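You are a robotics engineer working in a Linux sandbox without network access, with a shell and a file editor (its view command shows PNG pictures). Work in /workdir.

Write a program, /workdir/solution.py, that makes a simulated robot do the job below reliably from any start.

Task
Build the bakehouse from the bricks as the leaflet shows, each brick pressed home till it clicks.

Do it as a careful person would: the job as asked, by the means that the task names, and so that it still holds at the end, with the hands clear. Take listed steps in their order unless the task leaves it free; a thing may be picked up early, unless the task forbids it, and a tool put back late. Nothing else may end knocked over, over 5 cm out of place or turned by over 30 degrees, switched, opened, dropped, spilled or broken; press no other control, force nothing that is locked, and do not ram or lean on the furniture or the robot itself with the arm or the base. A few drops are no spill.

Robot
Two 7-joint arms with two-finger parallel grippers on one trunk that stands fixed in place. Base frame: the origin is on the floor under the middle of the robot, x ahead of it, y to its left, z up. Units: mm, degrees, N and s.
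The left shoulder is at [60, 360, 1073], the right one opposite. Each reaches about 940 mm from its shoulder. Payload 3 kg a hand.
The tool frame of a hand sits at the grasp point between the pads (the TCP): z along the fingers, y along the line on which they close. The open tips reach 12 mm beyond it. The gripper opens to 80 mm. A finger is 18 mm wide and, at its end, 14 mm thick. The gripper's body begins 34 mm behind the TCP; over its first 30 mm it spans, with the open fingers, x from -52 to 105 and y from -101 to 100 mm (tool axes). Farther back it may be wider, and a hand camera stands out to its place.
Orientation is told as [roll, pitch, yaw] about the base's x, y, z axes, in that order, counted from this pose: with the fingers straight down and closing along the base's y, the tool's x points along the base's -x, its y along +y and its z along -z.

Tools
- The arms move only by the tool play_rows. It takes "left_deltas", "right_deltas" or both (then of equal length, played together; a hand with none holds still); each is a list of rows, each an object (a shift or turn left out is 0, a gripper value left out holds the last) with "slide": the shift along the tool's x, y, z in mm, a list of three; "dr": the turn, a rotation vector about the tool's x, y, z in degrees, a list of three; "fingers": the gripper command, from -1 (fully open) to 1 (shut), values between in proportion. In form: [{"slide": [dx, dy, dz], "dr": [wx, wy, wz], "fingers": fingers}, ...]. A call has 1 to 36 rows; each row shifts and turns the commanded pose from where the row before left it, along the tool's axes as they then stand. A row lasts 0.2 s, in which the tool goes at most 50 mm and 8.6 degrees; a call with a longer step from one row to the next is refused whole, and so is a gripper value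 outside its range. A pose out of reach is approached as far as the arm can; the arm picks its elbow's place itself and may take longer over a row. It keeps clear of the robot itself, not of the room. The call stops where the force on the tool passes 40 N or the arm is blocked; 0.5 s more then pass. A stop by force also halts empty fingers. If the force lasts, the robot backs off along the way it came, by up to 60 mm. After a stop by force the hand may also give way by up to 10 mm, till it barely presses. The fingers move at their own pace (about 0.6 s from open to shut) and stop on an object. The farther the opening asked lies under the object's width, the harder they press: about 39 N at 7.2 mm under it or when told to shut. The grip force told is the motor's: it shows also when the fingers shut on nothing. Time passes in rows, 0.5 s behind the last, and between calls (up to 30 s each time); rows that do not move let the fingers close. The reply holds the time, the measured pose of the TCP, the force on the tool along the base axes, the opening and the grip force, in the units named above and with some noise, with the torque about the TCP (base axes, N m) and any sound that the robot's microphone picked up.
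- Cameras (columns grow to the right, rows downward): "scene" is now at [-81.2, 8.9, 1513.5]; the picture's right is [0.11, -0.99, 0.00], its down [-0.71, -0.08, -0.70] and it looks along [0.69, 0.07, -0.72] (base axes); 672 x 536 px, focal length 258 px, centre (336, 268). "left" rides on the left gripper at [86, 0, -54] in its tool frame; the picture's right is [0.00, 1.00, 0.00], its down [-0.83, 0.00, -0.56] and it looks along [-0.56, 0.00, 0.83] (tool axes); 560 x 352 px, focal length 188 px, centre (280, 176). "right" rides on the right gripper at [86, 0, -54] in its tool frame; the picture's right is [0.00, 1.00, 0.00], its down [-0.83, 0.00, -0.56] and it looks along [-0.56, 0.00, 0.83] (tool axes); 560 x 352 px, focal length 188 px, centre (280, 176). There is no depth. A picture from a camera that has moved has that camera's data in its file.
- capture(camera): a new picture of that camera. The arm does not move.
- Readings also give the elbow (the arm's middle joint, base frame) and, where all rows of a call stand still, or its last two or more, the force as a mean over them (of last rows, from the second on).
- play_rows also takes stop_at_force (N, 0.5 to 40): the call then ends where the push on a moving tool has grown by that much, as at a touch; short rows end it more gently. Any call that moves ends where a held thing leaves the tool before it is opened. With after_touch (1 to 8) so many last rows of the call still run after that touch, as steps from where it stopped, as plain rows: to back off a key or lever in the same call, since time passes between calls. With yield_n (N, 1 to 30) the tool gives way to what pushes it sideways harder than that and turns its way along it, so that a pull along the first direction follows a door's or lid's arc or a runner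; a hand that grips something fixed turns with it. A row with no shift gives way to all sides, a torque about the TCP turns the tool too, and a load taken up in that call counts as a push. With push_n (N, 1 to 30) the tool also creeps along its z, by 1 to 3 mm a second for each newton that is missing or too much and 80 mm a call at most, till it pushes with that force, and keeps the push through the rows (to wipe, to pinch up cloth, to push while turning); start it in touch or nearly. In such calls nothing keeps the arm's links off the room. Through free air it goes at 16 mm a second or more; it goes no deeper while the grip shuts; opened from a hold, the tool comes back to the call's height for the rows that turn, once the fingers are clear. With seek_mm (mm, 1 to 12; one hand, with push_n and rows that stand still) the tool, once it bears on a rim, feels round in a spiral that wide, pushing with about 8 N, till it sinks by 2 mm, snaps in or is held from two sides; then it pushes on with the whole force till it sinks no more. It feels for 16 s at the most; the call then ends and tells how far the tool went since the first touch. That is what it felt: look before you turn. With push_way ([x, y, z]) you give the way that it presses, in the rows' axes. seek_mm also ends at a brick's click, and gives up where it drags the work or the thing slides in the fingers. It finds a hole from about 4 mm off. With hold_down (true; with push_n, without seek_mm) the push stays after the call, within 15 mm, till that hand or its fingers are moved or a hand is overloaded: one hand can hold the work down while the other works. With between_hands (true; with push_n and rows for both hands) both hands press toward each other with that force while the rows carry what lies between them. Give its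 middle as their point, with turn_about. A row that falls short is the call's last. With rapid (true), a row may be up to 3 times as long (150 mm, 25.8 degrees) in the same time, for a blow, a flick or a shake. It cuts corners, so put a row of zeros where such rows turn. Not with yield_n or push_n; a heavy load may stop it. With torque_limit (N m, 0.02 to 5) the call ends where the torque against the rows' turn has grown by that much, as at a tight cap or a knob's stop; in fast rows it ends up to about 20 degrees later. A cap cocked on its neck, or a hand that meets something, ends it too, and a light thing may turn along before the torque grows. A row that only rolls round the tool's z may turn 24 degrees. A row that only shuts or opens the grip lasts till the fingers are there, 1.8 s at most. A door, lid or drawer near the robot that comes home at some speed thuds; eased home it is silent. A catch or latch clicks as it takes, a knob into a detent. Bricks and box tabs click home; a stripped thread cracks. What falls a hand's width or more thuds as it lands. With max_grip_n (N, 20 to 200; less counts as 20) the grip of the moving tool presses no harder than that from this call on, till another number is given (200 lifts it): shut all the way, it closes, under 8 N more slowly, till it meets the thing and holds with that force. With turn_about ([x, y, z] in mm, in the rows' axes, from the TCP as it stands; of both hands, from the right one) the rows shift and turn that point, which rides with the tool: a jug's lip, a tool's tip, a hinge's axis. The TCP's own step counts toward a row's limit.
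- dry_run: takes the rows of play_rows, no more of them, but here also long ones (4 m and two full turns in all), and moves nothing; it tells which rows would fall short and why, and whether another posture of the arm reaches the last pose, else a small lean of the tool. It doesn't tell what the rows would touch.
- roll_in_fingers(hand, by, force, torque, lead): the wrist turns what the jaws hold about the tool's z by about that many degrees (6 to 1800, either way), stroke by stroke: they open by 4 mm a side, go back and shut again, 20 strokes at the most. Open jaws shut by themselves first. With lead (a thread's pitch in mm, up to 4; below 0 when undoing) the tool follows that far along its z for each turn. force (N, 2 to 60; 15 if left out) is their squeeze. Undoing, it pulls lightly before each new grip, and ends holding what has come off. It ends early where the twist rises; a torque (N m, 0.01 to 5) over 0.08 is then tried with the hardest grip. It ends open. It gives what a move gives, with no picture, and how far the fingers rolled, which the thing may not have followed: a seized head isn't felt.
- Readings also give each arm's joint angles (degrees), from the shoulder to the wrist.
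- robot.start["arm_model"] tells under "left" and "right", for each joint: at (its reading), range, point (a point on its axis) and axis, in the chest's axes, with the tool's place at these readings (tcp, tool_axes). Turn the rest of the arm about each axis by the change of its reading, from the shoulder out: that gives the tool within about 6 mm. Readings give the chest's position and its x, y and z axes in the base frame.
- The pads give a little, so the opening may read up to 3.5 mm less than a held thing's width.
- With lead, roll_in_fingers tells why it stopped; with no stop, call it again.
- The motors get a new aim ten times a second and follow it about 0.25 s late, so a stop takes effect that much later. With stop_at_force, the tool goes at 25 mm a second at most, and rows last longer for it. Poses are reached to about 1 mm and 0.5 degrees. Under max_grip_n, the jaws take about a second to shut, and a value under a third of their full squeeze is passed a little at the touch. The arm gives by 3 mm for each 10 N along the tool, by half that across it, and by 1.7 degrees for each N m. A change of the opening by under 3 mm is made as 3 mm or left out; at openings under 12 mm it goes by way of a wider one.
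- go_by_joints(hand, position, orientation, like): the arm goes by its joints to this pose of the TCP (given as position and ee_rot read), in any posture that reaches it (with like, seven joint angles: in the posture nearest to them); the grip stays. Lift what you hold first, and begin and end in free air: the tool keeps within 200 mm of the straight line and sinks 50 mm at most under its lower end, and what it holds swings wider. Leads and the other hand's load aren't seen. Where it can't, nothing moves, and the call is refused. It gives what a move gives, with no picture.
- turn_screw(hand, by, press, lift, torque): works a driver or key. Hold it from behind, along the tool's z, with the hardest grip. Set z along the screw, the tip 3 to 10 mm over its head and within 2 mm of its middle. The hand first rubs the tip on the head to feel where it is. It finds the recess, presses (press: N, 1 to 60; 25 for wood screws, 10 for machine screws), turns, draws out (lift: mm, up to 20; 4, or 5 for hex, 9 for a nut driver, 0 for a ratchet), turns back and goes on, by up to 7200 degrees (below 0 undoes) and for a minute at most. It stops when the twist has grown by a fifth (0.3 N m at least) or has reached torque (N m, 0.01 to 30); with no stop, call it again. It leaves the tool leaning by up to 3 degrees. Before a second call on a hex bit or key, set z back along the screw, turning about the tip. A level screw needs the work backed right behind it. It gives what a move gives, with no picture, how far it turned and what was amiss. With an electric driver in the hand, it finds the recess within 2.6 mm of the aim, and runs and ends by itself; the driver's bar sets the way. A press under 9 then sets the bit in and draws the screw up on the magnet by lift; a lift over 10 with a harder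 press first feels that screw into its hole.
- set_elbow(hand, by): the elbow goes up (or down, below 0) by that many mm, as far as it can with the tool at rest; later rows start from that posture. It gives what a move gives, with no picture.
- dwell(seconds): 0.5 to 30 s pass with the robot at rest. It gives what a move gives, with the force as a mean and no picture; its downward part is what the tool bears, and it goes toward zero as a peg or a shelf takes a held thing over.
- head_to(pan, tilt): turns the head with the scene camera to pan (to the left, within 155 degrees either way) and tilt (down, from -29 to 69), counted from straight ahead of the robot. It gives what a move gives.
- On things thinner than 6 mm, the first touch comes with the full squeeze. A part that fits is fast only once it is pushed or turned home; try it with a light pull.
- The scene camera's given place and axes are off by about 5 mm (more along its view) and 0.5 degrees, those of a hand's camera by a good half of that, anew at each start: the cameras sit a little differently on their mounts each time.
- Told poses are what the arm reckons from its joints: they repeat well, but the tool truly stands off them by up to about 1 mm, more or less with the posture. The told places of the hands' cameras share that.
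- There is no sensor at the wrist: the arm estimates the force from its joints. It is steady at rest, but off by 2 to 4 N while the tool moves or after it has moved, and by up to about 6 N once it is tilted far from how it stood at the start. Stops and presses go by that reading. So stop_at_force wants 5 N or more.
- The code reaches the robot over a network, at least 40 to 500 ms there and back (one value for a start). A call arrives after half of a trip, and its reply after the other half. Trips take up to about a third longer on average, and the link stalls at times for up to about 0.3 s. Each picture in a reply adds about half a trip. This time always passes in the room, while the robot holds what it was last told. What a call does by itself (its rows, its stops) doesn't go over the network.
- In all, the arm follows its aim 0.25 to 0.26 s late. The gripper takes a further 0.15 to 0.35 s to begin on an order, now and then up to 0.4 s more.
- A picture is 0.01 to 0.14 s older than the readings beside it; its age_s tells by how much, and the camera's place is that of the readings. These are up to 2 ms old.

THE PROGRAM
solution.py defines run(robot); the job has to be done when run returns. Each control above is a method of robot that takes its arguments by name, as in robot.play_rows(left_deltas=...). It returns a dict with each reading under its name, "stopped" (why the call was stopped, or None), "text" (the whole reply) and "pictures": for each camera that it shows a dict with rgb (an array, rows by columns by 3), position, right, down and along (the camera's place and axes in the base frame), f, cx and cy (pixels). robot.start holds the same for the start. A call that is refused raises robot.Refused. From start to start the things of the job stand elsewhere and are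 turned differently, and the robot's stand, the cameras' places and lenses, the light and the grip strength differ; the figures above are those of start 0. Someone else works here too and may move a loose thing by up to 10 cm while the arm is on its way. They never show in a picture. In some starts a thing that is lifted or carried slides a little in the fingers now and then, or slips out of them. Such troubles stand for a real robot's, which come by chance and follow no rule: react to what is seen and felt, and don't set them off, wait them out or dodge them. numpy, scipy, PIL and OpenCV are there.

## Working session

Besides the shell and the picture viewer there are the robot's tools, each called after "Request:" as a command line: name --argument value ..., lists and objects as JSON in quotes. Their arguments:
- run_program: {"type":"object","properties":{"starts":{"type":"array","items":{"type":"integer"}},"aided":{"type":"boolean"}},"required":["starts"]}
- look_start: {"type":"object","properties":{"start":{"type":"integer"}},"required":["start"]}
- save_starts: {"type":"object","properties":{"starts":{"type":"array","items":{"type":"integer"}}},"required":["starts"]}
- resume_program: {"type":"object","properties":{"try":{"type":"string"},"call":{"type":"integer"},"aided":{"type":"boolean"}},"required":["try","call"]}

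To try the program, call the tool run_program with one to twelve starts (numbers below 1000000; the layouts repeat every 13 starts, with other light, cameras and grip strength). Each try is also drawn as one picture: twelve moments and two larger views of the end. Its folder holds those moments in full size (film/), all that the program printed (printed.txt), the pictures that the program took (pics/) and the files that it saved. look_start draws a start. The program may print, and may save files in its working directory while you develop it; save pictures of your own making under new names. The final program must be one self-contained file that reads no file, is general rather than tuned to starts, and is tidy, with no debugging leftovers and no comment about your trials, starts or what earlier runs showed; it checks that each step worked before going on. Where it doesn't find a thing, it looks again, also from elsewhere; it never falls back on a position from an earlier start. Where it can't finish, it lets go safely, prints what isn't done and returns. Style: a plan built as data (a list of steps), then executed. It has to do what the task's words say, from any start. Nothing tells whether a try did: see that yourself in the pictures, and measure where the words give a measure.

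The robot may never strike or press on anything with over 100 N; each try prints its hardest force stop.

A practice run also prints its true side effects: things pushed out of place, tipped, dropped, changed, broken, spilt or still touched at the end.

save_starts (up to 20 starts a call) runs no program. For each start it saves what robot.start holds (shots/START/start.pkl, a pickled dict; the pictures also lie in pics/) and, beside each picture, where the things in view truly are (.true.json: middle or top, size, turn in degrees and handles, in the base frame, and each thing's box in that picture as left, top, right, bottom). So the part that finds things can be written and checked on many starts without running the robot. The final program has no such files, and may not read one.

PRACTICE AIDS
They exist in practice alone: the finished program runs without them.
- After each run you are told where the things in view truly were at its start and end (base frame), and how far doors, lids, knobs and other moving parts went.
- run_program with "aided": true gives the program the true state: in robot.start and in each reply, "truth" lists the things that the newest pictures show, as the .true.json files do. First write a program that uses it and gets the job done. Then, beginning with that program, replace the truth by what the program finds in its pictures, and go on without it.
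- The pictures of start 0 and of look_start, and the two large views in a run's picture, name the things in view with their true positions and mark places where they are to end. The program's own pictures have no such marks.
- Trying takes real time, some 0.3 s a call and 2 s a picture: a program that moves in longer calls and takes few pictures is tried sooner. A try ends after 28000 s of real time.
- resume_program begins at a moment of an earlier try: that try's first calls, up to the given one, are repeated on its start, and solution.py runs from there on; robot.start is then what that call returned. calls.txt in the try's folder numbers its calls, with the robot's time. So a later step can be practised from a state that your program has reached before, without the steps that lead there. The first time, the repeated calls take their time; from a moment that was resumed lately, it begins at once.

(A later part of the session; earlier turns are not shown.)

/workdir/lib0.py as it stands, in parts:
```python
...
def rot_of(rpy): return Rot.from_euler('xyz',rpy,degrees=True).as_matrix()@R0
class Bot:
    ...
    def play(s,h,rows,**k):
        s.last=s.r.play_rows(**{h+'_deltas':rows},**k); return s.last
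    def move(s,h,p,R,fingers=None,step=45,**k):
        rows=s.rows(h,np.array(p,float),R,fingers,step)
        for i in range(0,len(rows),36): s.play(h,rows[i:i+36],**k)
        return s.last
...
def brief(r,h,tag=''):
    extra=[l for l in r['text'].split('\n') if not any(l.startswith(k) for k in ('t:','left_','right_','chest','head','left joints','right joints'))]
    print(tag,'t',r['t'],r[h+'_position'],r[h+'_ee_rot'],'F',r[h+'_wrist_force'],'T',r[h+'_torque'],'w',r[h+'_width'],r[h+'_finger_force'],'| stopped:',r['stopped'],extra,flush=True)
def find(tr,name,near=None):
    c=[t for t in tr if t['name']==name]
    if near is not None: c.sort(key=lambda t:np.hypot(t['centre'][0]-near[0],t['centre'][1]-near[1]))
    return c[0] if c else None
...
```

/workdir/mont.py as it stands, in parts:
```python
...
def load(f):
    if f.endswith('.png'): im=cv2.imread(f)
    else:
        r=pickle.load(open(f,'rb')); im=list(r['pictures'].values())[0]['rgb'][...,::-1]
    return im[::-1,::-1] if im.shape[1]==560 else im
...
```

View /workdir/pics/a.png

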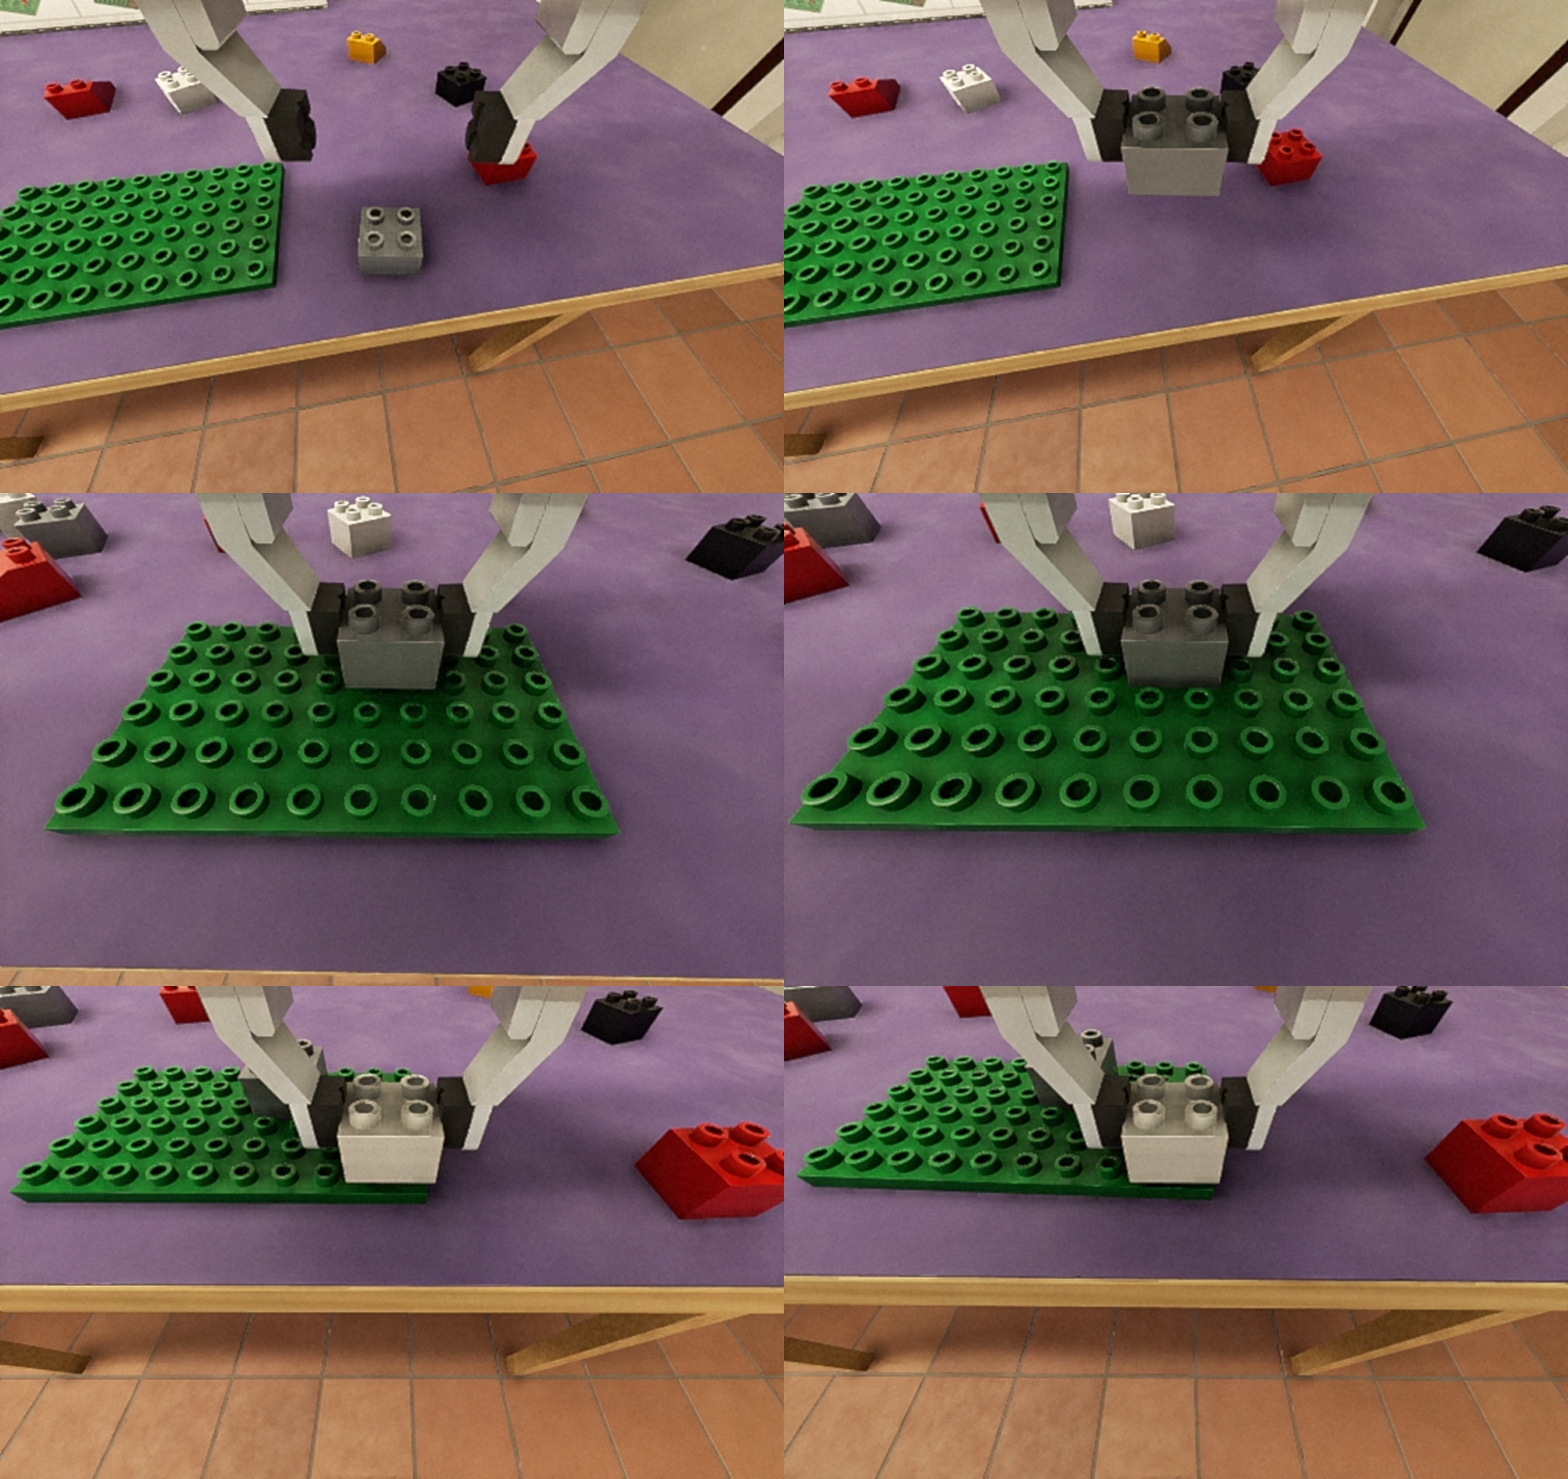

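```bash
cd /workdir; cat lib0.py > solution.py; cat >> solution.py <<'E'
def run(robot):
    b=Bot(robot);h='right'
    tr=robot.start['truth']
    pl=find(tr,'green base plate');c=np.array(pl['centre'][:2])
    def shot(name):
        r=robot.capture(camera=h); r['reading']={k:v for k,v in b.last.items() if k!='pictures'}; pickle.dump(r,open(name+'.pkl','wb'));return r
    k=0
    for z,yaws in ((900,(0,)),(810,(0,70,140,-70,-140)),(780,(-70,0,70))):
        for yaw in yaws:
            R=rot_of([0,0,yaw]);p=np.array([c[0],c[1],z])-R[:,0]*20
            b.move(h,p,R);shot(f'cal{k}');k+=1
    R=rot_of([0,0,0]);b.move(h,[c[0],c[1],790],R)
    brief(b.last,h,'base')
    for i in range(4): brief(b.play(h,[{}]),h,'zero')
    for i in range(2): brief(robot.dwell(seconds=1),h,'dwell')
    for d in (0.3,0.3,0.3,0.3,-0.3,-0.3,-0.3,-0.3,1,1,-1,-1):
        brief(b.play(h,[{'slide':[d,d,0]}]),h,'d %.1f'%d)
    for d in (0.3,0.3,0.3,-0.3,-0.3,-0.3):
        brief(b.play(h,[{'dr':[0,0,d]}]),h,'r %.1f'%d)
    for d in (5,5,-5,-5,5,5,-5,-5):
        brief(b.play(h,[{'slide':[0,0,d]}]),h,'z %.1f'%d)
    # drag the plate
    b.move(h,[c[0],c[1],768],R,fingers=-1)
    brief(b.play(h,[{}]*2,push_n=8),h,'touch')
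    brief(b.play(h,[{'slide':[-5,0,0]}]*10,push_n=8),h,'drag')
    print(find(shot('drag1')['truth'],'green base plate'))
    brief(b.play(h,[{'dr':[0,0,3]}]*8,push_n=8),h,'turn')
    print(find(shot('drag2')['truth'],'green base plate'))
    brief(b.play(h,[{'slide':[0,8,0]}]*8,push_n=8),h,'drag')
    print(find(shot('drag3')['truth'],'green base plate'))
    brief(b.play(h,[{'slide':[0,0,-30]}]),h,'up')
    brief(b.play(h,[{'slide':[0,0,-30]}]),h,'up')
    print(find(shot('drag4')['truth'],'green base plate'))
E
```

```text
(no output)
```

Request:
run_program --starts '[9]' --aided true

```text
start 9: the program ran to its end; ended at 73 s after 62 calls; force stops 0; side effects: none; picture: runs/007_start9/film.png
truly, at the start (base frame, mm): green base plate middle [629.0, -289.0, 745.0], turned -90.0 degrees; orange two-by-two building plate middle [832.0, 298.0, 745.0], turned -47.0 degrees; grey two-by-two brick middle [595.0, -432.0, 752.0], turned -100.0 degrees; grey two-by-two brick middle [778.0, -80.0, 752.0], turned 115.0 degrees; white two-by-six arch brick middle [831.0, 5.0, 752.0], turned 52.0 degrees; white two-by-two brick middle [786.0, -281.0, 752.0], turned -147.0 degrees; white two-by-two brick middle [695.0, 239.0, 752.0], turned 61.0 degrees; brown two-by-eight building plate middle [643.0, 361.0, 745.0], turned 93.0 degrees; red two-by-two brick middle [654.0, -520.0, 752.0], turned 6.0 degrees; red two-by-three sloped brick middle [706.0, -99.0, 752.0], turned 135.0 degrees; red two-by-three sloped brick middle [798.0, -192.0, 752.0], turned 15.0 degrees; black two-by-two brick middle [759.0, -525.0, 752.0], turned -67.0 degrees; brown two-by-two brick middle [748.0, 51.0, 752.0], turned -133.0 degrees; yellow two-by-two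 sloped brick middle [861.0, -451.0, 752.0], turned -35.0 degrees; white round brick middle [588.0, -52.0, 752.0], turned 157.0 degrees
truly, at the end (base frame, mm): green base plate middle [682.0, -325.0, 745.0], turned -92.0 degrees; orange two-by-two building plate middle [832.0, 298.0, 745.0], turned -47.0 degrees; grey two-by-two brick middle [595.0, -432.0, 752.0], turned -100.0 degrees; grey two-by-two brick middle [778.0, -80.0, 752.0], turned 115.0 degrees; white two-by-six arch brick middle [831.0, 5.0, 752.0], turned 52.0 degrees; white two-by-two brick middle [786.0, -281.0, 752.0], turned -147.0 degrees; white two-by-two brick middle [695.0, 239.0, 752.0], turned 61.0 degrees; brown two-by-eight building plate middle [643.0, 361.0, 745.0], turned 93.0 degrees; red two-by-two brick middle [654.0, -520.0, 752.0], turned 6.0 degrees; red two-by-three sloped brick middle [706.0, -99.0, 752.0], turned 135.0 degrees; red two-by-three sloped brick middle [798.0, -192.0, 752.0], turned 15.0 degrees; black two-by-two brick middle [759.0, -525.0, 752.0], turned -67.0 degrees; brown two-by-two brick middle [748.0, 51.0, 752.0], turned -133.0 degrees; yellow two-by-two sloped brick middle [861.0, -451.0, 752.0], turned -35.0 degrees; white round brick middle [588.0, -52.0, 752.0], turned 157.0 degrees; brick leaflet middle [1106.0, -190.0, 873.0], turned -82.0 degrees
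: None []
z 5.0 t 52.8 [626.7, -305.1, 788.4] [0.1, 0.3, -100.9] F [1.0, 1.3, 0.1] T [-0.16, 0.08, -0.04] w 80.0 0.1 | stopped: None []
z 5.0 t 53.9 [626.5, -305.0, 783.7] [0.1, 0.2, -100.9] F [1.2, 1.9, 1.3] T [-0.12, 0.15, 0.03] w 80.0 0.1 | stopped: None []
z -5.0 t 55.0 [626.5, -304.8, 788.3] [0.1, 0.3, -100.9] F [0.3, 1.9, 0.4] T [-0.2, 0.09, -0.04] w 80.0 0.0 | stopped: None []
z -5.0 t 56.0 [626.5, -304.7, 793.9] [0.1, 0.3, -100.9] F [0.6, 1.1, 0.6] T [-0.08, 0.08, -0.06] w 80.0 0.2 | stopped: None []
z 5.0 t 57.0 [626.3, -305.0, 787.9] [0.1, 0.2, -100.9] F [-0.1, 1.6, 0.4] T [-0.14, 0.11, -0.15] w 80.0 0.0 | stopped: None []
z 5.0 t 58.1 [626.6, -305.0, 783.6] [0.1, 0.3, -100.9] F [0.9, 1.8, 1.4] T [-0.21, 0.26, -0.01] w 80.0 0.1 | stopped: None []
z -5.0 t 59.2 [626.4, -305.0, 788.3] [0.1, 0.3, -100.9] F [1.0, 1.0, -0.1] T [-0.09, 0.05, 0.04] w 80.0 0.1 | stopped: None []
z -5.0 t 60.3 [626.6, -304.8, 793.7] [0.2, 0.3, -100.9] F [1.2, 0.6, 0.3] T [-0.1, 0.03, 0.07] w 80.0 0.1 | stopped: None []
touch t 62.6 [626.5, -305.0, 787.5] [0.1, 0.3, -100.9] F [0.9, 0.9, 1.2] T [-0.05, 0.17, 0.06] w 80.0 0.1 | stopped: None []
drag t 63.7 [625.2, -308.0, 785.7] [0.1, 0.3, -100.9] F [1.1, 0.5, 0.9] T [-0.07, 0.13, 0.16] w 80.0 0.1 | stopped: None ['right hand out of reach, approached as far as the arm can: row 1 (row 1: joint 7 at its end (1 is at the shoulder); short by 1.0 mm and 0.0 degrees)']
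{'name': 'green base plate', 'centre': [629.0, -289.0, 745.0], 'size': [160.0, 96.0, 11.0], 'yaw': -90.0, 'tilt': 0, 'foot_top_z': [740.0, 751.0]}
turn t 66.6 [626.3, -308.1, 763.5] [-0.1, 0.3, -124.7] F [1.9, 2.3, 7.6] T [0.0, 0.22, 0.06] w 80.0 0.0 | stopped: None []
{'name': 'green base plate', 'centre': [630.0, -289.0, 745.0], 'size': [160.0, 96.0, 11.0], 'yaw': -92.0, 'tilt': 0, 'foot_top_z': [740.0, 750.0]}
drag t 69.6 [677.9, -344.0, 763.5] [-0.1, 0.2, -124.8] F [-1.7, 1.5, 8.8] T [-0.2, 0.31, -0.08] w 80.0 0.1 | stopped: None []
{'name': 'green base plate', 'centre': [682.0, -325.0, 745.0], 'size': [160.0, 96.0, 11.0], 'yaw': -92.0, 'tilt': 0, 'foot_top_z': [740.0, 750.0]}
up t 71.2 [678.5, -345.4, 790.1] [-0.1, 0.2, -124.7] F [0.9, 1.3, 0.5] T [-0.26, 0.06, 0.04] w 80.0 0.1 | stopped: None []
up t 72.2 [678.4, -345.4, 819.8] [0.0, 0.2, -124.7] F [0.9, 0.7, 0.4] T [-0.1, 0.12, -0.12] w 80.0 0.0 | stopped: None []
{'name': 'green base plate', 'centre': [682.0, -325.0, 745.0], 'size': [160.0, 96.0, 11.0], 'yaw': -92.0, 'tilt': 0, 'foot_top_z': [740.0, 751.0]}
```

```bash
cd /workdir; cat runs/007_start9/printed.txt | head -34 | cut -c1-90
```

```text
base t 24.7 [626.6, -304.8, 793.6] [0.1, 0.2, -100.9] F [0.9, 1.0, 0.6] T [-0.07, 0.12, 0.
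zero t 25.7 [626.6, -304.7, 793.6] [0.1, 0.2, -100.9] F [0.6, 0.9, 0.5] T [-0.06, 0.11, 0.
zero t 26.8 [626.6, -304.8, 793.6] [0.1, 0.2, -100.9] F [0.7, 1.0, 0.5] T [-0.07, 0.11, 0.
zero t 27.8 [626.6, -304.7, 793.6] [0.1, 0.2, -100.9] F [0.7, 1.1, 0.7] T [-0.08, 0.11, 0.
zero t 28.9 [626.6, -304.7, 793.6] [0.1, 0.2, -100.9] F [0.7, 0.9, 0.5] T [-0.06, 0.11, 0.
dwell t 30.8 [626.6, -304.8, 793.6] [0.1, 0.2, -100.9] F [0.8, 1.0, 0.5] T [-0.07, 0.12, 0
dwell t 32.7 [626.6, -304.7, 793.6] [0.1, 0.2, -100.9] F [0.8, 1.1, 0.5] T [-0.08, 0.12, 0
d 0.3 t 33.7 [626.6, -304.8, 793.6] [0.1, 0.2, -100.9] F [0.8, 1.0, 0.5] T [-0.07, 0.12, 0
d 0.3 t 34.8 [627.3, -303.9, 793.7] [0.1, 0.3, -100.9] F [0.5, 0.6, 0.8] T [0.02, 0.11, -0
d 0.3 t 35.8 [627.3, -303.9, 793.7] [0.1, 0.3, -100.9] F [0.6, 0.1, 0.7] T [0.06, 0.11, -0
d 0.3 t 36.8 [627.4, -304.0, 793.6] [0.1, 0.2, -100.9] F [1.0, 0.3, 0.2] T [0.06, 0.2, -0.
d -0.3 t 37.9 [627.5, -303.8, 793.7] [0.1, 0.2, -100.9] F [0.9, 0.4, 0.5] T [0.04, 0.2, 0.
d -0.3 t 38.9 [627.5, -303.8, 793.7] [0.1, 0.2, -100.9] F [0.8, 0.2, 0.5] T [0.06, 0.18, 0
d -0.3 t 40.0 [626.3, -304.8, 793.7] [0.1, 0.3, -100.9] F [0.7, 0.0, 0.4] T [0.12, 0.11, -
d -0.3 t 41.0 [626.4, -304.8, 793.6] [0.1, 0.3, -100.9] F [0.6, 0.1, 0.2] T [0.12, 0.1, -0
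d 1.0 t 42.1 [627.6, -304.0, 793.6] [0.1, 0.3, -100.9] F [0.6, 0.2, 0.3] T [0.05, 0.1, 0.0
d 1.0 t 43.1 [629.0, -303.4, 793.5] [0.1, 0.3, -100.9] F [1.1, 0.8, 0.3] T [-0.11, 0.2, -0
d -1.0 t 44.2 [628.0, -304.0, 793.5] [0.1, 0.3, -100.9] F [0.8, 1.2, 0.5] T [-0.07, 0.16, 
d -1.0 t 45.2 [626.4, -304.6, 793.8] [0.1, 0.3, -100.9] F [1.2, 1.8, 1.0] T [-0.05, 0.14, 
r 0.3 t 46.3 [626.4, -304.8, 793.7] [0.1, 0.3, -100.9] F [1.2, 1.6, 0.7] T [-0.04, 0.14, -
r 0.3 t 47.4 [626.4, -304.8, 793.7] [0.1, 0.3, -101.4] F [1.2, 1.4, 0.7] T [0.0, 0.16, -0.
r 0.3 t 48.4 [626.4, -304.8, 793.7] [0.1, 0.3, -101.4] F [1.2, 1.6, 0.4] T [-0.01, 0.15, -
r -0.3 t 49.5 [626.4, -304.8, 793.7] [0.1, 0.3, -101.4] F [1.1, 1.5, 0.6] T [-0.01, 0.14, 
r -0.3 t 50.6 [626.4, -304.8, 793.7] [0.1, 0.3, -100.9] F [1.3, 1.5, 0.3] T [0.02, 0.14, -
r -0.3 t 51.7 [626.4, -304.8, 793.7] [0.1, 0.3, -100.9] F [1.3, 1.2, 0.4] T [0.04, 0.13, -
z 5.0 t 52.8 [626.7, -305.1, 788.4] [0.1, 0.3, -100.9] F [1.0, 1.3, 0.1] T [-0.16, 0.08, -
z 5.0 t 53.9 [626.5, -305.0, 783.7] [0.1, 0.2, -100.9] F [1.2, 1.9, 1.3] T [-0.12, 0.15, 0
z -5.0 t 55.0 [626.5, -304.8, 788.3] [0.1, 0.3, -100.9] F [0.3, 1.9, 0.4] T [-0.2, 0.09, -
z -5.0 t 56.0 [626.5, -304.7, 793.9] [0.1, 0.3, -100.9] F [0.6, 1.1, 0.6] T [-0.08, 0.08, 
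z 5.0 t 57.0 [626.3, -305.0, 787.9] [0.1, 0.2, -100.9] F [-0.1, 1.6, 0.4] T [-0.14, 0.11, 
z 5.0 t 58.1 [626.6, -305.0, 783.6] [0.1, 0.3, -100.9] F [0.9, 1.8, 1.4] T [-0.21, 0.26, -
z -5.0 t 59.2 [626.4, -305.0, 788.3] [0.1, 0.3, -100.9] F [1.0, 1.0, -0.1] T [-0.09, 0.05,
z -5.0 t 60.3 [626.6, -304.8, 793.7] [0.2, 0.3, -100.9] F [1.2, 0.6, 0.3] T [-0.1, 0.03, 0
touch t 62.6 [626.5, -305.0, 787.5] [0.1, 0.3, -100.9] F [0.9, 0.9, 1.2] T [-0.05, 0.17, 0
```

```bash
cd /workdir; cat > vis0.py <<'E'
import numpy as np, cv2, pickle
from scipy.spatial.transform import Rotation as Rot
SS=4
def pose(xyz=(0,0,0),rv=(0,0,0)):
    T=np.eye(4);T[:3,:3]=Rot.from_rotvec(rv,degrees=True).as_matrix();T[:3,3]=xyz;return T
def camT(p):
    T=np.eye(4);M=np.stack([p['right'],p['down'],p['along']],1).astype(float)
    u,_,v=np.linalg.svd(M);T[:3,:3]=u@v;T[:3,3]=p['position'];return T
G=dict(sr=4.75,sh=4.4,hr=3.1,gap=0.1,hd=4.4,H=19.2,P=6.4,lip=3.4)
class Shape:
    def __init__(s,nx,ny,h,g=G,slope=0,round_=False):
        a=nx*8-g['gap'];b=ny*8-g['gap'];s.h=h;s.layers=[]
        if round_:
            t=np.linspace(0,2*np.pi,17);c=np.c_[np.cos(t),np.sin(t)]*a
            for i in range(16): s.add([[np.r_[c[i],0],np.r_[c[i+1],0],np.r_[c[i+1],h],np.r_[c[i],h]]],1+i//4)
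            s.add([np.c_[c[:-1],np.full(16,h)]],0)
        else:
            prof=[(-a,0),(a,0)]+([(a,g['lip']),(-nx*8+16,h)] if slope else [(a,h)])+[(-a,h)]
            s.add([[(x,-b,z) for x,z in prof]],1);s.add([[(x,b,z) for x,z in prof[::-1]]],2)
            n=len(prof)
            for i in range(1,n):
                (x0,z0),(x1,z1)=prof[i],prof[(i+1)%n]
                s.add([[(x0,-b,z0),(x0,b,z0),(x1,b,z1),(x1,-b,z1)]],0 if z0==z1 else 3 if i==1 else 4 if i==n-1 else 5)
        st=np.array([(16*i-8*nx+8,16*j-8*ny+8,h) for i in range(1 if slope else nx) for j in range(ny)],float)[:,None]
        t=np.linspace(0,2*np.pi,17);c=np.c_[np.cos(t),np.sin(t),0*t];up=np.array([0,0,g['sh']])
        for i in range(16): s.add(st+np.array([c[i]*g['sr'],c[i+1]*g['sr'],c[i+1]*g['sr']+up,c[i]*g['sr']+up]),6+i//4)
        s.add(st+c[:-1]*g['sr']+up,10)
        s.add(st+c[:-1]*g['hr']+up,11)
        s.holes=st[:,0]+up;s.ring=c[:-1]*g['hr'];s.hd=g['hd'];s.hr=g['hr']
        s.box=np.array([(x,y,z) for x in(-a,a) for y in(-b,b) for z in (0,h+g['sh'])])
    def add(s,polys,cls):
        P=np.array(polys,float);n=np.cross(P[0,1]-P[0,0],P[0,2]-P[0,1]);s.layers.append((P,n,cls))
NC=13
def draw(lab,shape,T,f,c,base):
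    R=T[:3,:3];t=T[:3,3];eye=-R.T@t
    def put(P,cls):
        Q=P@R.T+t
        Q=Q[Q[...,2].min(1)>15]
        if len(Q):
            uv=np.round(((Q[...,:2]/Q[...,2:]*f+c)*SS-.5)*16).astype(np.int32)
            cv2.fillPoly(lab,list(uv),base+cls,shift=4)
    for P,n,cls in shape.layers:
        v=(eye-P[:,0])@n>0
        if v.any(): put(P[v],cls)
    d=eye-shape.holes
    off=d[:,:2]/(d[:,2:]+shape.hd)*shape.hd;L=np.hypot(*off.T)
    ok=(L<1.9*shape.hr)&(d[:,2]>0)
    if ok.any():
        off=off[ok];L=L[ok];a=np.arctan2(off[:,1],off[:,0])[:,None]+np.arccos(L/2/shape.hr)[:,None]*np.linspace(-1,1,7)
        arc=np.stack([np.cos(a),np.sin(a)],-1)*shape.hr
        lens=np.concatenate([arc,off[:,None]-arc[:,1:-1]],1)
        put(shape.holes[ok][:,None]+np.concatenate([lens,0*lens[...,:1]],-1),12)
def blur(a,s): return cv2.GaussianBlur(a,(0,0),s) if s>0 else a
def fit(pic,scene,x0,steps,sig,ignore=None,sched=(2.,1.2,.7,.7,.7),psf=.6,dbg=None):
    """scene(x)-> list of (shape,T in camera)"""
    img=pic['rgb'].astype(np.float32);f=pic['f'];c0=np.array([pic['cx'],pic['cy']])
    x=np.array(x0,float);x0=x.copy();sig=np.array(sig,float)
    sh,T=scene(x)[-1];Q=sh.box@T[:3,:3].T+T[:3,3];uv=Q[:,:2]/np.maximum(Q[:,2:],15)*f+c0
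    lo=np.clip(uv.min(0)-10,0,[540,332]).astype(int);hi=np.clip(uv.max(0)+10,lo+20,[560,352]).astype(int)
    w,h=hi-lo;I0=img[lo[1]:hi[1],lo[0]:hi[0]]
    def labels(x):
        lab=np.zeros((h*SS,w*SS),np.uint8)
        for k,(sh,T) in enumerate(scene(x)): draw(lab,sh,T,f,c0-lo,1+k*NC)
        return lab
    small=lambda a:cv2.resize(a,(w,h),interpolation=cv2.INTER_AREA)
    keep=np.ones((h,w),np.float32) if ignore is None else 1-ignore[lo[1]:hi[1],lo[0]:hi[0]].astype(np.float32)
    for s in sched:
        lab=labels(x);I=blur(I0,s);sg=np.hypot(s,psf)
        ids=np.flatnonzero(np.bincount(lab.ravel()))
        C=np.stack([blur(small((lab==k).view(np.uint8)*255).astype(np.float32)/255,sg) for k in ids],-1)
        obj=small((lab>NC*(len(scene(x))-1)).view(np.uint8)*255)>0
        near=cv2.dilate(obj.astype(np.uint8),cv2.getStructuringElement(cv2.MORPH_ELLIPSE,(int(4*s+4)|1,)*2))*keep
        m=near>0;W=near.copy();S=np.ones((h,w,1),np.float32);B=np.zeros_like(I)
        for it in range(3):
            A=(C*S)[m];ww=W[m][:,None];AtA=A.T@(A*ww);y=(I-B)[m]
            mean=(A.T@(y*ww))/(A.T@(S[m]*ww)+1e-6)
            col=np.linalg.solve(AtA+.3*np.eye(len(ids)),A.T@(y*ww)+.3*mean).astype(np.float32)
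            M=C@col
            S=(blur(W*(M*I).sum(-1),4*sg)+1)[...,None]/(blur(W*(M*M).sum(-1),4*sg)+1)[...,None]
            r=I-S*M
            e=np.sqrt((r*r).sum(-1));sc=np.median(e[m])*2.5+2
            W=near/(1+(e/sc)**2)
        lut=np.zeros((256,1,3),np.uint8);lut[ids,0]=np.clip(col*.8+20,0,255)
        def paint(x):
            return blur(small(cv2.applyColorMap(labels(x),lut)).astype(np.float32)/.8,sg)
        nw=blur(W,3*sg)[...,None]+1e-4
        hp=lambda a:(a-blur(a*W[...,None],3*sg)/nw)[m]
        J=[]
        for i,d in enumerate(steps):
            dx=np.zeros(len(x));dx[i]=d*sg
            J.append(hp(S*(paint(x+dx)-paint(x-dx))/(2*d*sg)).ravel())
        J=np.stack(J,1).astype(float);ww=np.repeat(W[m],3);rr=hp(r).ravel()
        var=(ww*rr*rr).sum()/ww.sum()*3*4*np.pi*sg*sg
        H=J.T@(J*ww[:,None])/var
        dx=np.linalg.solve(H+np.diag(sig**-2.),J.T@(ww*rr)/var-(x-x0)/sig**2)
        x=x+dx
    if dbg is not None: dbg.append(np.hstack([I,S*M,128+3*r*near[...,None]]).clip(0,255).astype(np.uint8))
    return x,H,np.sqrt((rr*rr).mean()),dx
E
cat > t1.py <<'E'
from vis0 import *
import time
np.set_printoptions(precision=2,suppress=True,linewidth=150)
sh=Shape(10,6,6.4);T0=pose((629,-289,740),(0,0,-90))
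dbg=[]
for k in range(9):
    r=pickle.load(open(f'runs/007_start9/cal{k}.pkl','rb'));p=r['pictures']['right']
    ign=np.zeros((352,560),bool);ign[232:,:]=True;ign[232:,215:345]=False
    C=np.linalg.inv(camT(p));t=time.time()
    x,H,e,dx=fit(p,lambda x:[(sh,C@T0@pose(x[:3],x[3:]))],np.zeros(6),[.4,.4,.4,.5,.5,.4],[5,5,5,2,2,5],ign,sched=(3,3,2,2,1.2,1.2,.7,.7,.7),dbg=dbg)
    print(k,r['reading']['right_position'],r['reading']['right_ee_rot'],x,np.sqrt(np.diag(np.linalg.inv(H))),round(e,2),np.abs(dx).max().round(3),round(time.time()-t,1))
W=max(d.shape[1] for d in dbg)
cv2.imwrite('pics/a.png',np.vstack([np.pad(d[::-1,::-1,::-1],((0,0),(0,W-d.shape[1]),(0,0))) for d in (dbg[1],dbg[2],dbg[7])]))
E
python3 t1.py
```

```text
0 [649.3, -288.0, 900.1] [0.1, 0.2, 0.0] [-2.7  -2.52  6.34  0.23  0.55  0.03] [0.02 0.03 0.06 0.09 0.07 0.03] 6.49 0.168 1.0
1 [648.9, -289.9, 810.8] [0.1, -0.1, -0.1] [-1.28 -2.83  6.5   0.09  0.62  0.08] [0.01 0.01 0.02 0.03 0.02 0.01] 5.3 0.038 1.9
2 [636.4, -270.0, 808.9] [-0.1, 0.3, 70.2] [ 2.18 -1.14  5.52 -0.42  0.73  0.09] [0.02 0.02 0.03 0.05 0.03 0.02] 10.81 0.469 1.7
3 [613.1, -276.4, 809.6] [-0.1, 0.1, 140.2] [ 2.69  2.63  6.62 -0.01 -0.18 -0.02] [0.01 0.02 0.03 0.04 0.03 0.02] 10.05 0.052 2.3
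4 [630.9, -301.9, 809.7] [-0.2, 0.1, -100.7] [-2.85  0.95  3.29  0.   -2.03  0.59] [0.04 0.05 0.08 0.12 0.08 0.05] 13.3 0.397 2.1
5 [613.2, -301.3, 810.0] [0.1, 0.3, -140.3] [-2.14  3.23  6.32  0.25 -0.41  0.34] [0.02 0.02 0.03 0.05 0.04 0.02] 10.31 0.183 2.6
6 [626.7, -304.7, 793.5] [0.1, 0.3, -100.8] [-3.26  1.28  5.88  0.22 -0.5   0.31] [0.02 0.03 0.04 0.07 0.04 0.03] 12.09 0.484 2.7
7 [626.6, -304.8, 793.6] [0.1, 0.2, -100.9] [-3.24  1.19  5.84  0.15 -0.53  0.32] [0.02 0.03 0.04 0.07 0.04 0.03] 11.93 0.482 2.6
8 [626.6, -304.7, 793.6] [0.1, 0.2, -100.9] [-3.19  1.17  5.77  0.11 -0.6   0.33] [0.02 0.03 0.04 0.07 0.04 0.03] 12.1 0.481 2.5
```

View /workdir/pics/a.png

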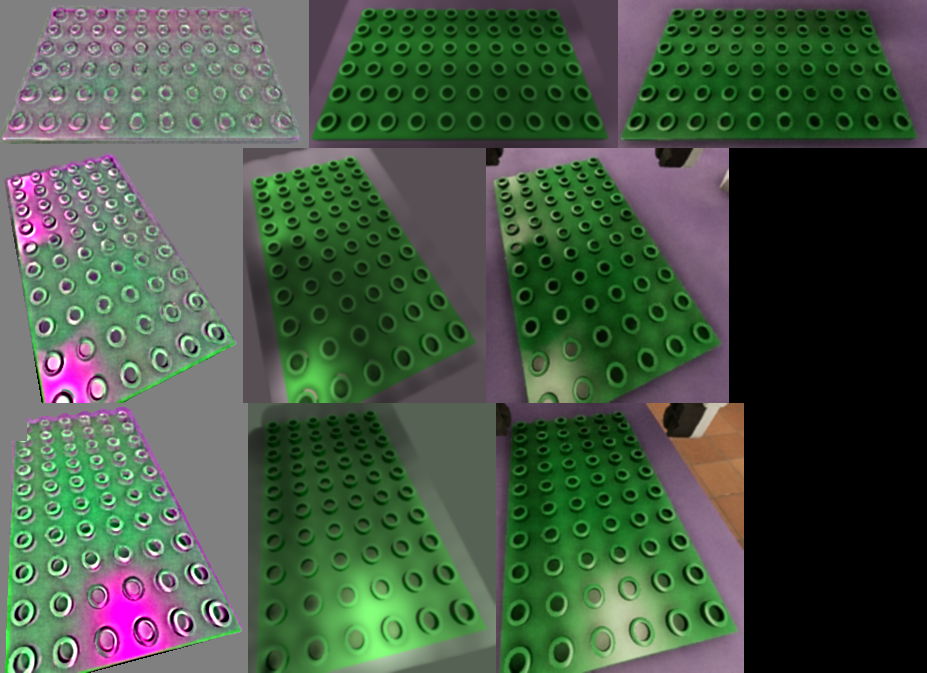

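```bash
cd /workdir; python3 - <<'E'
s=open('vis0.py').read()
i=s.index('def fit(')
s=s[:i]+'''def fit(pic,scene,x0,steps,sig,ignore=None,sched=(2.,1.2,.7,.7,.7),psf=.6,dbg=None,prior=None):
    """scene(x)-> list of (shape,T in camera)"""
    img=pic['rgb'].astype(np.float32);f=pic['f'];c0=np.array([pic['cx'],pic['cy']])
    x=np.array(x0,float);x0=x.copy() if prior is None else prior;sig=np.array(sig,float)
    sh,T=scene(x)[-1];Q=sh.box@T[:3,:3].T+T[:3,3];uv=Q[:,:2]/np.maximum(Q[:,2:],15)*f+c0
    lo=np.clip(uv.min(0)-10,0,[540,332]).astype(int);hi=np.clip(uv.max(0)+10,lo+20,[560,352]).astype(int)
    w,h=hi-lo;I0=img[lo[1]:hi[1],lo[0]:hi[0]]
    def labels(x):
        lab=np.zeros((h*SS,w*SS),np.uint8)
        for k,(sh,T) in enumerate(scene(x)): draw(lab,sh,T,f,c0-lo,1+k*NC)
        return lab
    small=lambda a:cv2.resize(a,(w,h),interpolation=cv2.INTER_AREA)
    keep=np.ones((h,w),np.float32) if ignore is None else 1-ignore[lo[1]:hi[1],lo[0]:hi[0]].astype(np.float32)
    for s in sched:
        lab=labels(x);I=blur(I0,s);sg=np.hypot(s,psf)
        ids=np.flatnonzero(cv2.calcHist([lab],[0],None,[256],[0,256]).ravel())
        C=np.stack([blur(small(cv2.compare(lab,int(k),cv2.CMP_EQ)).astype(np.float32)/255,sg) for k in ids],-1)
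        obj=small(cv2.compare(lab,NC*(len(scene(x))-1),cv2.CMP_GT))>0
        near=cv2.dilate(obj.astype(np.uint8),cv2.getStructuringElement(cv2.MORPH_ELLIPSE,(int(4*s+4)|1,)*2))*keep
        m=near>0;W=near.copy();ksz=(int(6*sg+2)|1,)*2
        box=lambda a:cv2.blur(cv2.blur(a,ksz),ksz)
        for it in range(2):
            A=C[m];ww=W[m][:,None];y=I[m]
            mean=(A.T@(y*ww))/(A.T@ww+1e-6)
            col=np.linalg.solve(A.T@(A*ww)+.3*np.eye(len(ids)),A.T@(y*ww)+.3*mean).astype(np.float32)
            M=C@col
            W3=W[...,None];nw=box(W)[...,None]+1e-4
            hp=lambda a:a-box(a*W3)/nw
            Ih,Mh=hp(I),hp(M)
            S=np.clip((box(W3*Ih*Mh)/nw+10)/(box(W3*Mh*Mh)/nw+10),0,3)
            r=Ih-S*Mh
            e=box(near*(r*r).sum(-1))/(box(near)+1e-4);sc=np.median(e[m])*3+4
            W=near/(1+e/sc)
        lut=np.zeros((256,1,3),np.uint8);lut[ids,0]=np.clip(col*.8+20,0,255)
        def paint(x):
            return blur(small(cv2.applyColorMap(labels(x),lut)).astype(np.float32)/.8,sg)
        J=[]
        for i,d in enumerate(steps):
            dx=np.zeros(len(x));dx[i]=d*sg
            J.append((S*hp(paint(x+dx)-paint(x-dx)))[m].ravel()/(2*d*sg))
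        J=np.stack(J,1).astype(float);ww=np.repeat(W[m],3);rr=r[m].ravel()
        var=(ww*rr*rr).sum()/ww.sum()*3*4*np.pi*sg*sg
        H=J.T@(J*ww[:,None])/var
        dx=np.linalg.solve(H+np.diag(sig**-2.),J.T@(ww*rr)/var-(x-x0)/sig**2)
        x=x+dx
    if dbg is not None: dbg.append(np.hstack([I,M,128+3*r*near[...,None]]).clip(0,255).astype(np.uint8))
    return x,H,np.sqrt((rr*rr).sum()/(Ih[m]**2).sum()),dx
def show(dbg,sc=1):
    W=max(d.shape[1] for d in dbg)
    cv2.imwrite('pics/a.png',cv2.resize(np.vstack([np.pad(d[::-1,::-1,::-1],((0,0),(0,W-d.shape[1]),(0,0))) for d in dbg]),None,fx=sc,fy=sc,interpolation=cv2.INTER_CUBIC))
'''
open('vis0.py','w').write(s)
E
cat > t1.py <<'E'
from vis0 import *
import time
np.set_printoptions(precision=2,suppress=True,linewidth=170)
sh=Shape(10,6,6.4);T0=pose((629,-289,740),(0,0,-90))
dbg=[]
for k in range(7):
    r=pickle.load(open(f'runs/007_start9/cal{k}.pkl','rb'));p=r['pictures']['right']
    ign=np.zeros((352,560),bool);ign[232:,:]=True;ign[232:,215:345]=False
    C=pose((0,0,-6))@np.linalg.inv(camT(p));t=time.time()
    x,H,e,dx=fit(p,lambda x:[(sh,C@T0@pose(x[:3],x[3:]))],np.zeros(6),[.4,.4,.4,.5,.5,.4],[5,5,5,2,2,5],ign,sched=(3,3,2,2,1.2,1.2,.7,.7,.7))
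    print(k,x,round(e,2),np.abs(dx).max().round(3),round(time.time()-t,1))
    keys=['sr','sh','hr','gap','hd','P'];
    def sc(x):
        g=dict(G);g.update({a:G[a]+v for a,v in zip(keys,x[6:])})
        return [(Shape(10,6,g['P'],g),C@T0@pose(x[:3]-[0,0,x[11]],x[3:6]))]
    x,H,e,dx=fit(p,sc,np.r_[x,np.zeros(6)],[.4,.4,.4,.5,.5,.4]+[.3]*6,[5,5,5,2,2,5]+[2]*6,ign,sched=(.7,.7,.5,.5,.5),dbg=dbg)
    print('   ',x[:6],x[6:]+[G[a] for a in keys],round(e,2),np.abs(dx).max().round(3))
show([dbg[1],dbg[2],dbg[6]],1.5)
E
python3 t1.py
```

```text
0 [-2.69  0.9   1.46  0.4   0.59  0.01] 0.46 0.068 0.7
    [-2.71  0.75  1.63  0.33  0.64  0.05] [4.61 4.38 2.66 0.39 3.73 6.67] 0.43 0.396
1 [-1.27  0.54  1.59  0.1   0.66  0.09] 0.34 0.009 1.1
    [-1.27  0.49  1.66  0.12  0.64  0.08] [4.6  4.25 2.9  0.18 3.52 6.15] 0.33 0.094
2 [-0.65 -0.24  1.28 -0.6   0.27  0.01] 0.48 0.027 1.7
    [-0.6  -0.26  1.74 -0.5   0.23 -0.  ] [4.68 3.81 2.81 0.34 2.86 6.44] 0.46 0.19
3 [ 0.53  0.1   1.7   0.   -0.2   0.02] 0.48 0.021 1.8
    [ 0.52  0.13  2.21 -0.1  -0.25 -0.  ] [4.65 3.71 2.76 0.26 3.45 6.63] 0.44 0.096
4 [-1.19  1.07  1.14  0.47 -0.01  0.23] 0.59 0.044 1.6
    [-1.28  1.16  2.11  0.55  0.25  0.2 ] [4.73 3.58 2.77 0.46 3.53 6.56] 0.53 0.191
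5 [-0.01  0.66  1.24  0.24 -0.5   0.41] 0.6 0.036 1.9
    [-0.02  0.77  2.13  0.44 -0.35  0.32] [4.74 3.85 2.75 0.24 5.69 6.96] 0.58 0.346
6 [-0.28  0.97  1.54  0.51  0.08  0.2 ] 0.54 0.032 1.5
    [-0.34  1.    2.15  0.57  0.22  0.18] [4.71 3.88 2.86 0.39 3.91 6.62] 0.49 0.182
```

View /workdir/pics/a.png

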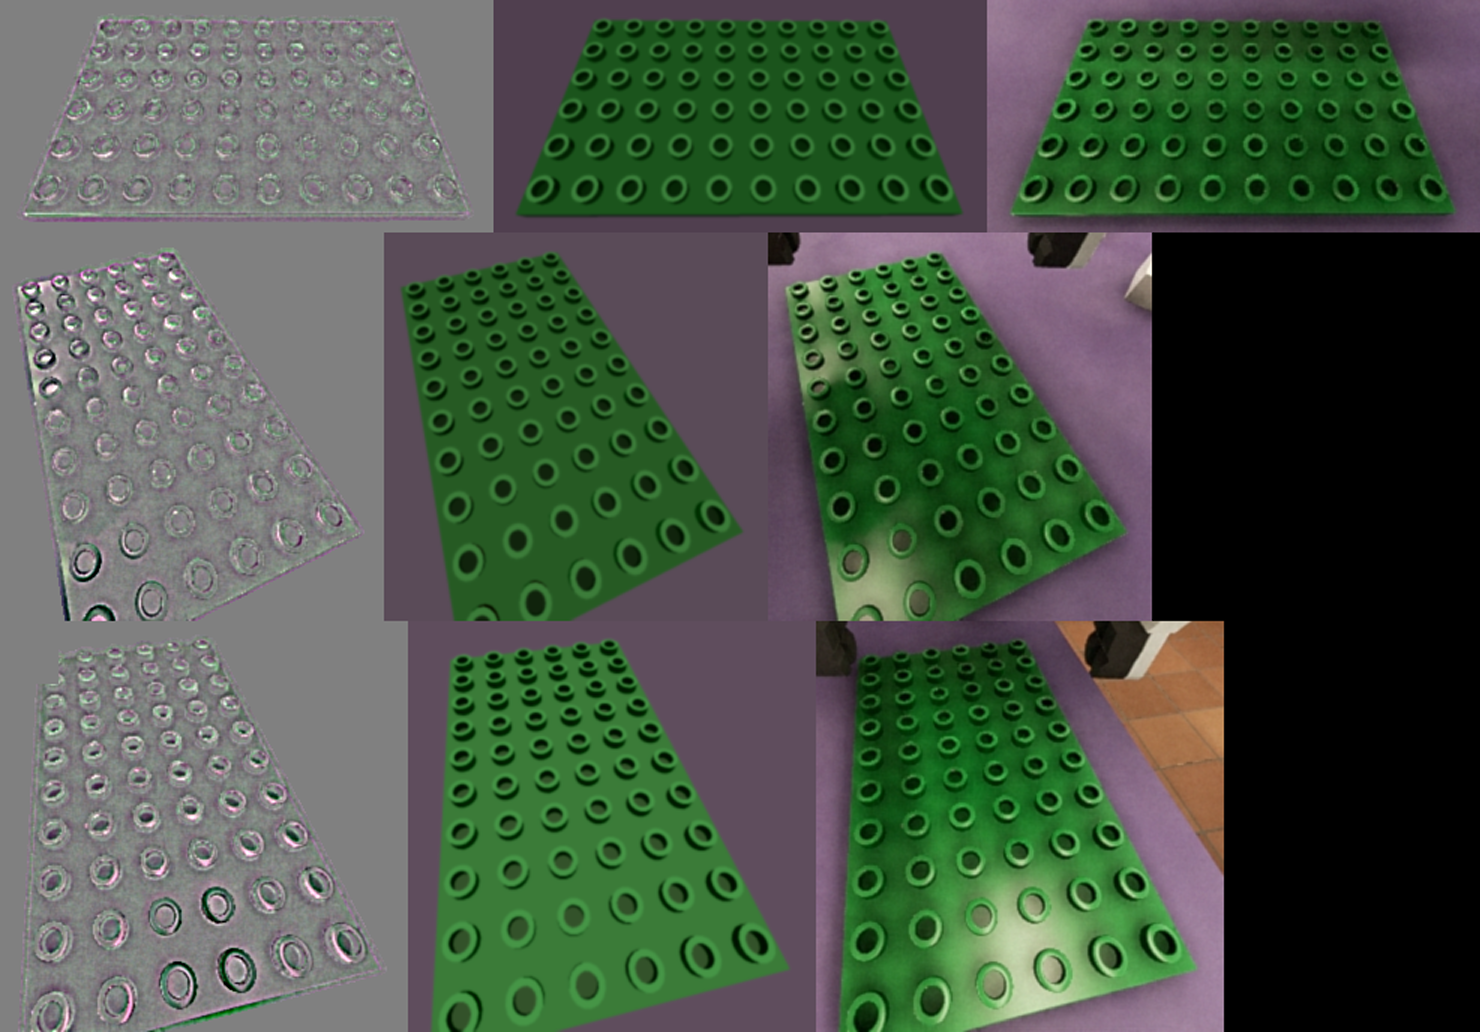

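```bash
cd /workdir; sed -i "s/^G=.*/G=dict(sr=4.68,sh=4.2,hr=2.85,gap=0.2,hd=3.8,H=19.2,P=6.4,lip=3.4)/" vis0.py
cat > t2.py <<'E'
from vis0 import *
from scipy.optimize import least_squares
np.set_printoptions(precision=2,suppress=True,linewidth=170)
sh=Shape(10,6,6.4);T0=pose((629,-289,740),(0,0,-90))
obs=[]
for k in range(7):
    r=pickle.load(open(f'runs/007_start9/cal{k}.pkl','rb'));p=r['pictures']['right']
    ign=np.zeros((352,560),bool);ign[232:,:]=True;ign[232:,215:345]=False
    C=pose((0,0,-7))@np.linalg.inv(camT(p))
    x,H,e,dx=fit(p,lambda x:[(sh,C@T0@pose(x[:3],x[3:]))],np.zeros(6),[.4,.4,.4,.5,.5,.4],[5,5,5,2,2,5],ign,sched=(3,2,1.2,1.2,.7,.7,.7))
    T=C@T0@pose(x[:3],x[3:]);obs.append((camT(p),T,H))
    def sc(y):
        return [(sh,np.diag([1+y[6]/100,1+y[6]/100,1,1])@T@pose(y[:3],y[3:6])@np.eye(4))]
    y,H2,e,dx=fit(p,sc,np.zeros(7),[.4,.4,.4,.5,.5,.4,.3],[5,5,5,2,2,5,5],ign,sched=(.7,.7,.7,.7))
    print(k,'f%',y[6].round(2),np.sqrt(np.linalg.inv(H2)[6,6]).round(2),r['reading']['right_joint angles'])
def vec(T): return np.r_[T[:3,3],Rot.from_matrix(T[:3,:3]).as_rotvec(degrees=True)]
for use in ([0,1,2,3],[0,1,2,3,4,5,6]):
    def res(z,ks):
        P=T0@pose([z[6],z[7],z[9]],[0,0,z[8]])
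        return np.array([vec(np.linalg.inv(P)@obs[k][0]@pose(z[:3],z[3:6])@obs[k][1]) for k in ks])
    z=least_squares(lambda z:np.r_[(res(z,use)/[.2,.2,.2,.15,.15,.1]).ravel(),z[9]/1],np.zeros(10)).x
    print(z);print(res(z,range(7)))
E
python3 t2.py
```

```text
0 f% 0.26 0.05 [3.9, 20.9, 3.1, 117.4, -1.5, 41.9, 8.0]
1 f% -0.24 0.05 [4.2, 31.0, 2.5, 117.4, -2.3, 31.6, 8.4]
2 f% -0.24 0.06 [-7.4, 31.3, 15.7, 119.0, -16.2, 31.7, -50.2]
3 f% -0.14 0.06 [-22.1, 31.4, 29.1, 123.5, -29.0, 31.6, -111.7]
4 f% -0.06 0.06 [-63.9, 84.0, 80.0, 115.0, -88.5, 78.4, -208.9]
5 f% 0.15 0.07 [-65.4, 79.0, 77.8, 118.9, -86.2, 73.8, -167.8]
6 f% -0.05 0.05 [-64.1, 82.8, 77.3, 115.6, -88.8, 75.2, -208.6]
[-2.52 -0.48  7.51  0.1   0.86 -2.28 -0.46  0.74  2.4   0.01]
[[-0.29  0.09 -0.03  0.13  0.   -0.01]
 [ 0.23 -0.1   0.09  0.01  0.08  0.06]
 [ 0.06  0.06 -0.24 -0.01 -0.03 -0.02]
 [-0.01 -0.05  0.18  0.36  0.13 -0.03]
 [-0.63 -0.42 -0.22 -0.07  0.34  0.19]
 [-0.34 -0.77 -0.13  0.03  0.12  0.31]
 [ 0.17 -0.55  0.12  0.02  0.4   0.17]]
[-5.99 -0.59  7.58 -0.01  2.71 -4.95 -0.56  0.61  5.74 -0.04]
[[-0.35  0.32  0.    0.23  0.02 -0.1 ]
 [ 0.17 -0.1   0.12  0.11  0.1  -0.04]
 [ 0.21  0.   -0.21 -0.02  0.07 -0.12]
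 [ 0.21  0.03  0.21  0.28  0.17 -0.12]
 [-0.29  0.26 -0.18 -0.06  0.26  0.09]
 [-0.2  -0.44 -0.1  -0.02  0.03  0.22]
 [ 0.26 -0.07  0.16  0.03  0.29  0.07]]
```

```bash
cd /workdir; cat > t3.py <<'E'
from vis0 import *
from lib0 import rot_of
np.set_printoptions(precision=2,suppress=True,linewidth=170)
def vec(T): return np.r_[T[:3,3],Rot.from_matrix(T[:3,:3]).as_euler('xyz',degrees=True)]
def tool(r,h):
    T=np.eye(4);T[:3,:3]=rot_of(r[h+'_ee_rot']);T[:3,3]=r[h+'_position'];return T
for k in range(9):
    r=pickle.load(open(f'runs/007_start9/cal{k}.pkl','rb'));p=r['pictures']['right']
    print(vec(np.linalg.inv(tool(r['reading'],'right'))@camT(p)))
for k in (9,5,1):
  r=pickle.load(open(f'shots/{k}/start.pkl','rb'))
  for h in ('left','right'): print(k,h,vec(np.linalg.inv(tool(r,h))@camT(r['pictures'][h])),r['arm_model'][h]['tool_axes'])
E
python3 t3.py
```

```text
[ 86.29   0.29 -53.5  -34.39  -0.04  90.09]
[ 86.11   0.94 -53.55 -34.11  -0.06  90.04]
[ 85.89   0.33 -54.25 -34.18   0.06  90.31]
[ 86.07  -0.01 -54.55 -34.23   0.07  90.29]
[ 87.33  -0.08 -54.15 -34.25  -0.03  90.08]
[ 87.09  -0.36 -54.45 -34.26  -0.03  89.96]
[ 86.42   0.16 -54.45 -34.28  -0.03  90.11]
[ 86.43  -0.01 -54.5  -34.19  -0.02  90.03]
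[ 86.33   0.01 -54.5  -34.19  -0.02  90.03]
9 left [ 86.4    0.4  -53.8  -34.13   0.03  90.02] [[-1.0, -0.0003, 0.0007], [-0.0003, 1.0, 0.0006], [-0.0007, 0.0006, -1.0]]
9 right [ 86.01   0.39 -54.35 -34.16   0.06  90.03] [[-1.0, 0.0028, -0.0016], [0.0028, 1.0, 0.0026], [0.0017, 0.0026, -1.0]]
5 left [ 86.7   -0.16 -53.8  -34.26   0.01  89.95] [[-1.0, 0.0044, 0.0005], [0.0044, 1.0, 0.0012], [-0.0005, 0.0012, -1.0]]
5 right [ 86.61   0.1  -54.45 -34.26  -0.03  89.94] [[-1.0, -0.001, -0.0013], [-0.001, 1.0, -0.0008], [0.0013, -0.0008, -1.0]]
1 left [ 86.3   -0.4  -53.5  -34.26  -0.08  89.92] [[-1.0, -0.0001, 0.0], [-0.0001, 1.0, -0.0003], [0.0, -0.0003, -1.0]]
1 right [ 85.9   -0.5  -54.55 -34.24  -0.04  89.93] [[-1.0, -0.0002, -0.0012], [-0.0002, 1.0, 0.0], [0.0013, 0.0, -1.0]]
```

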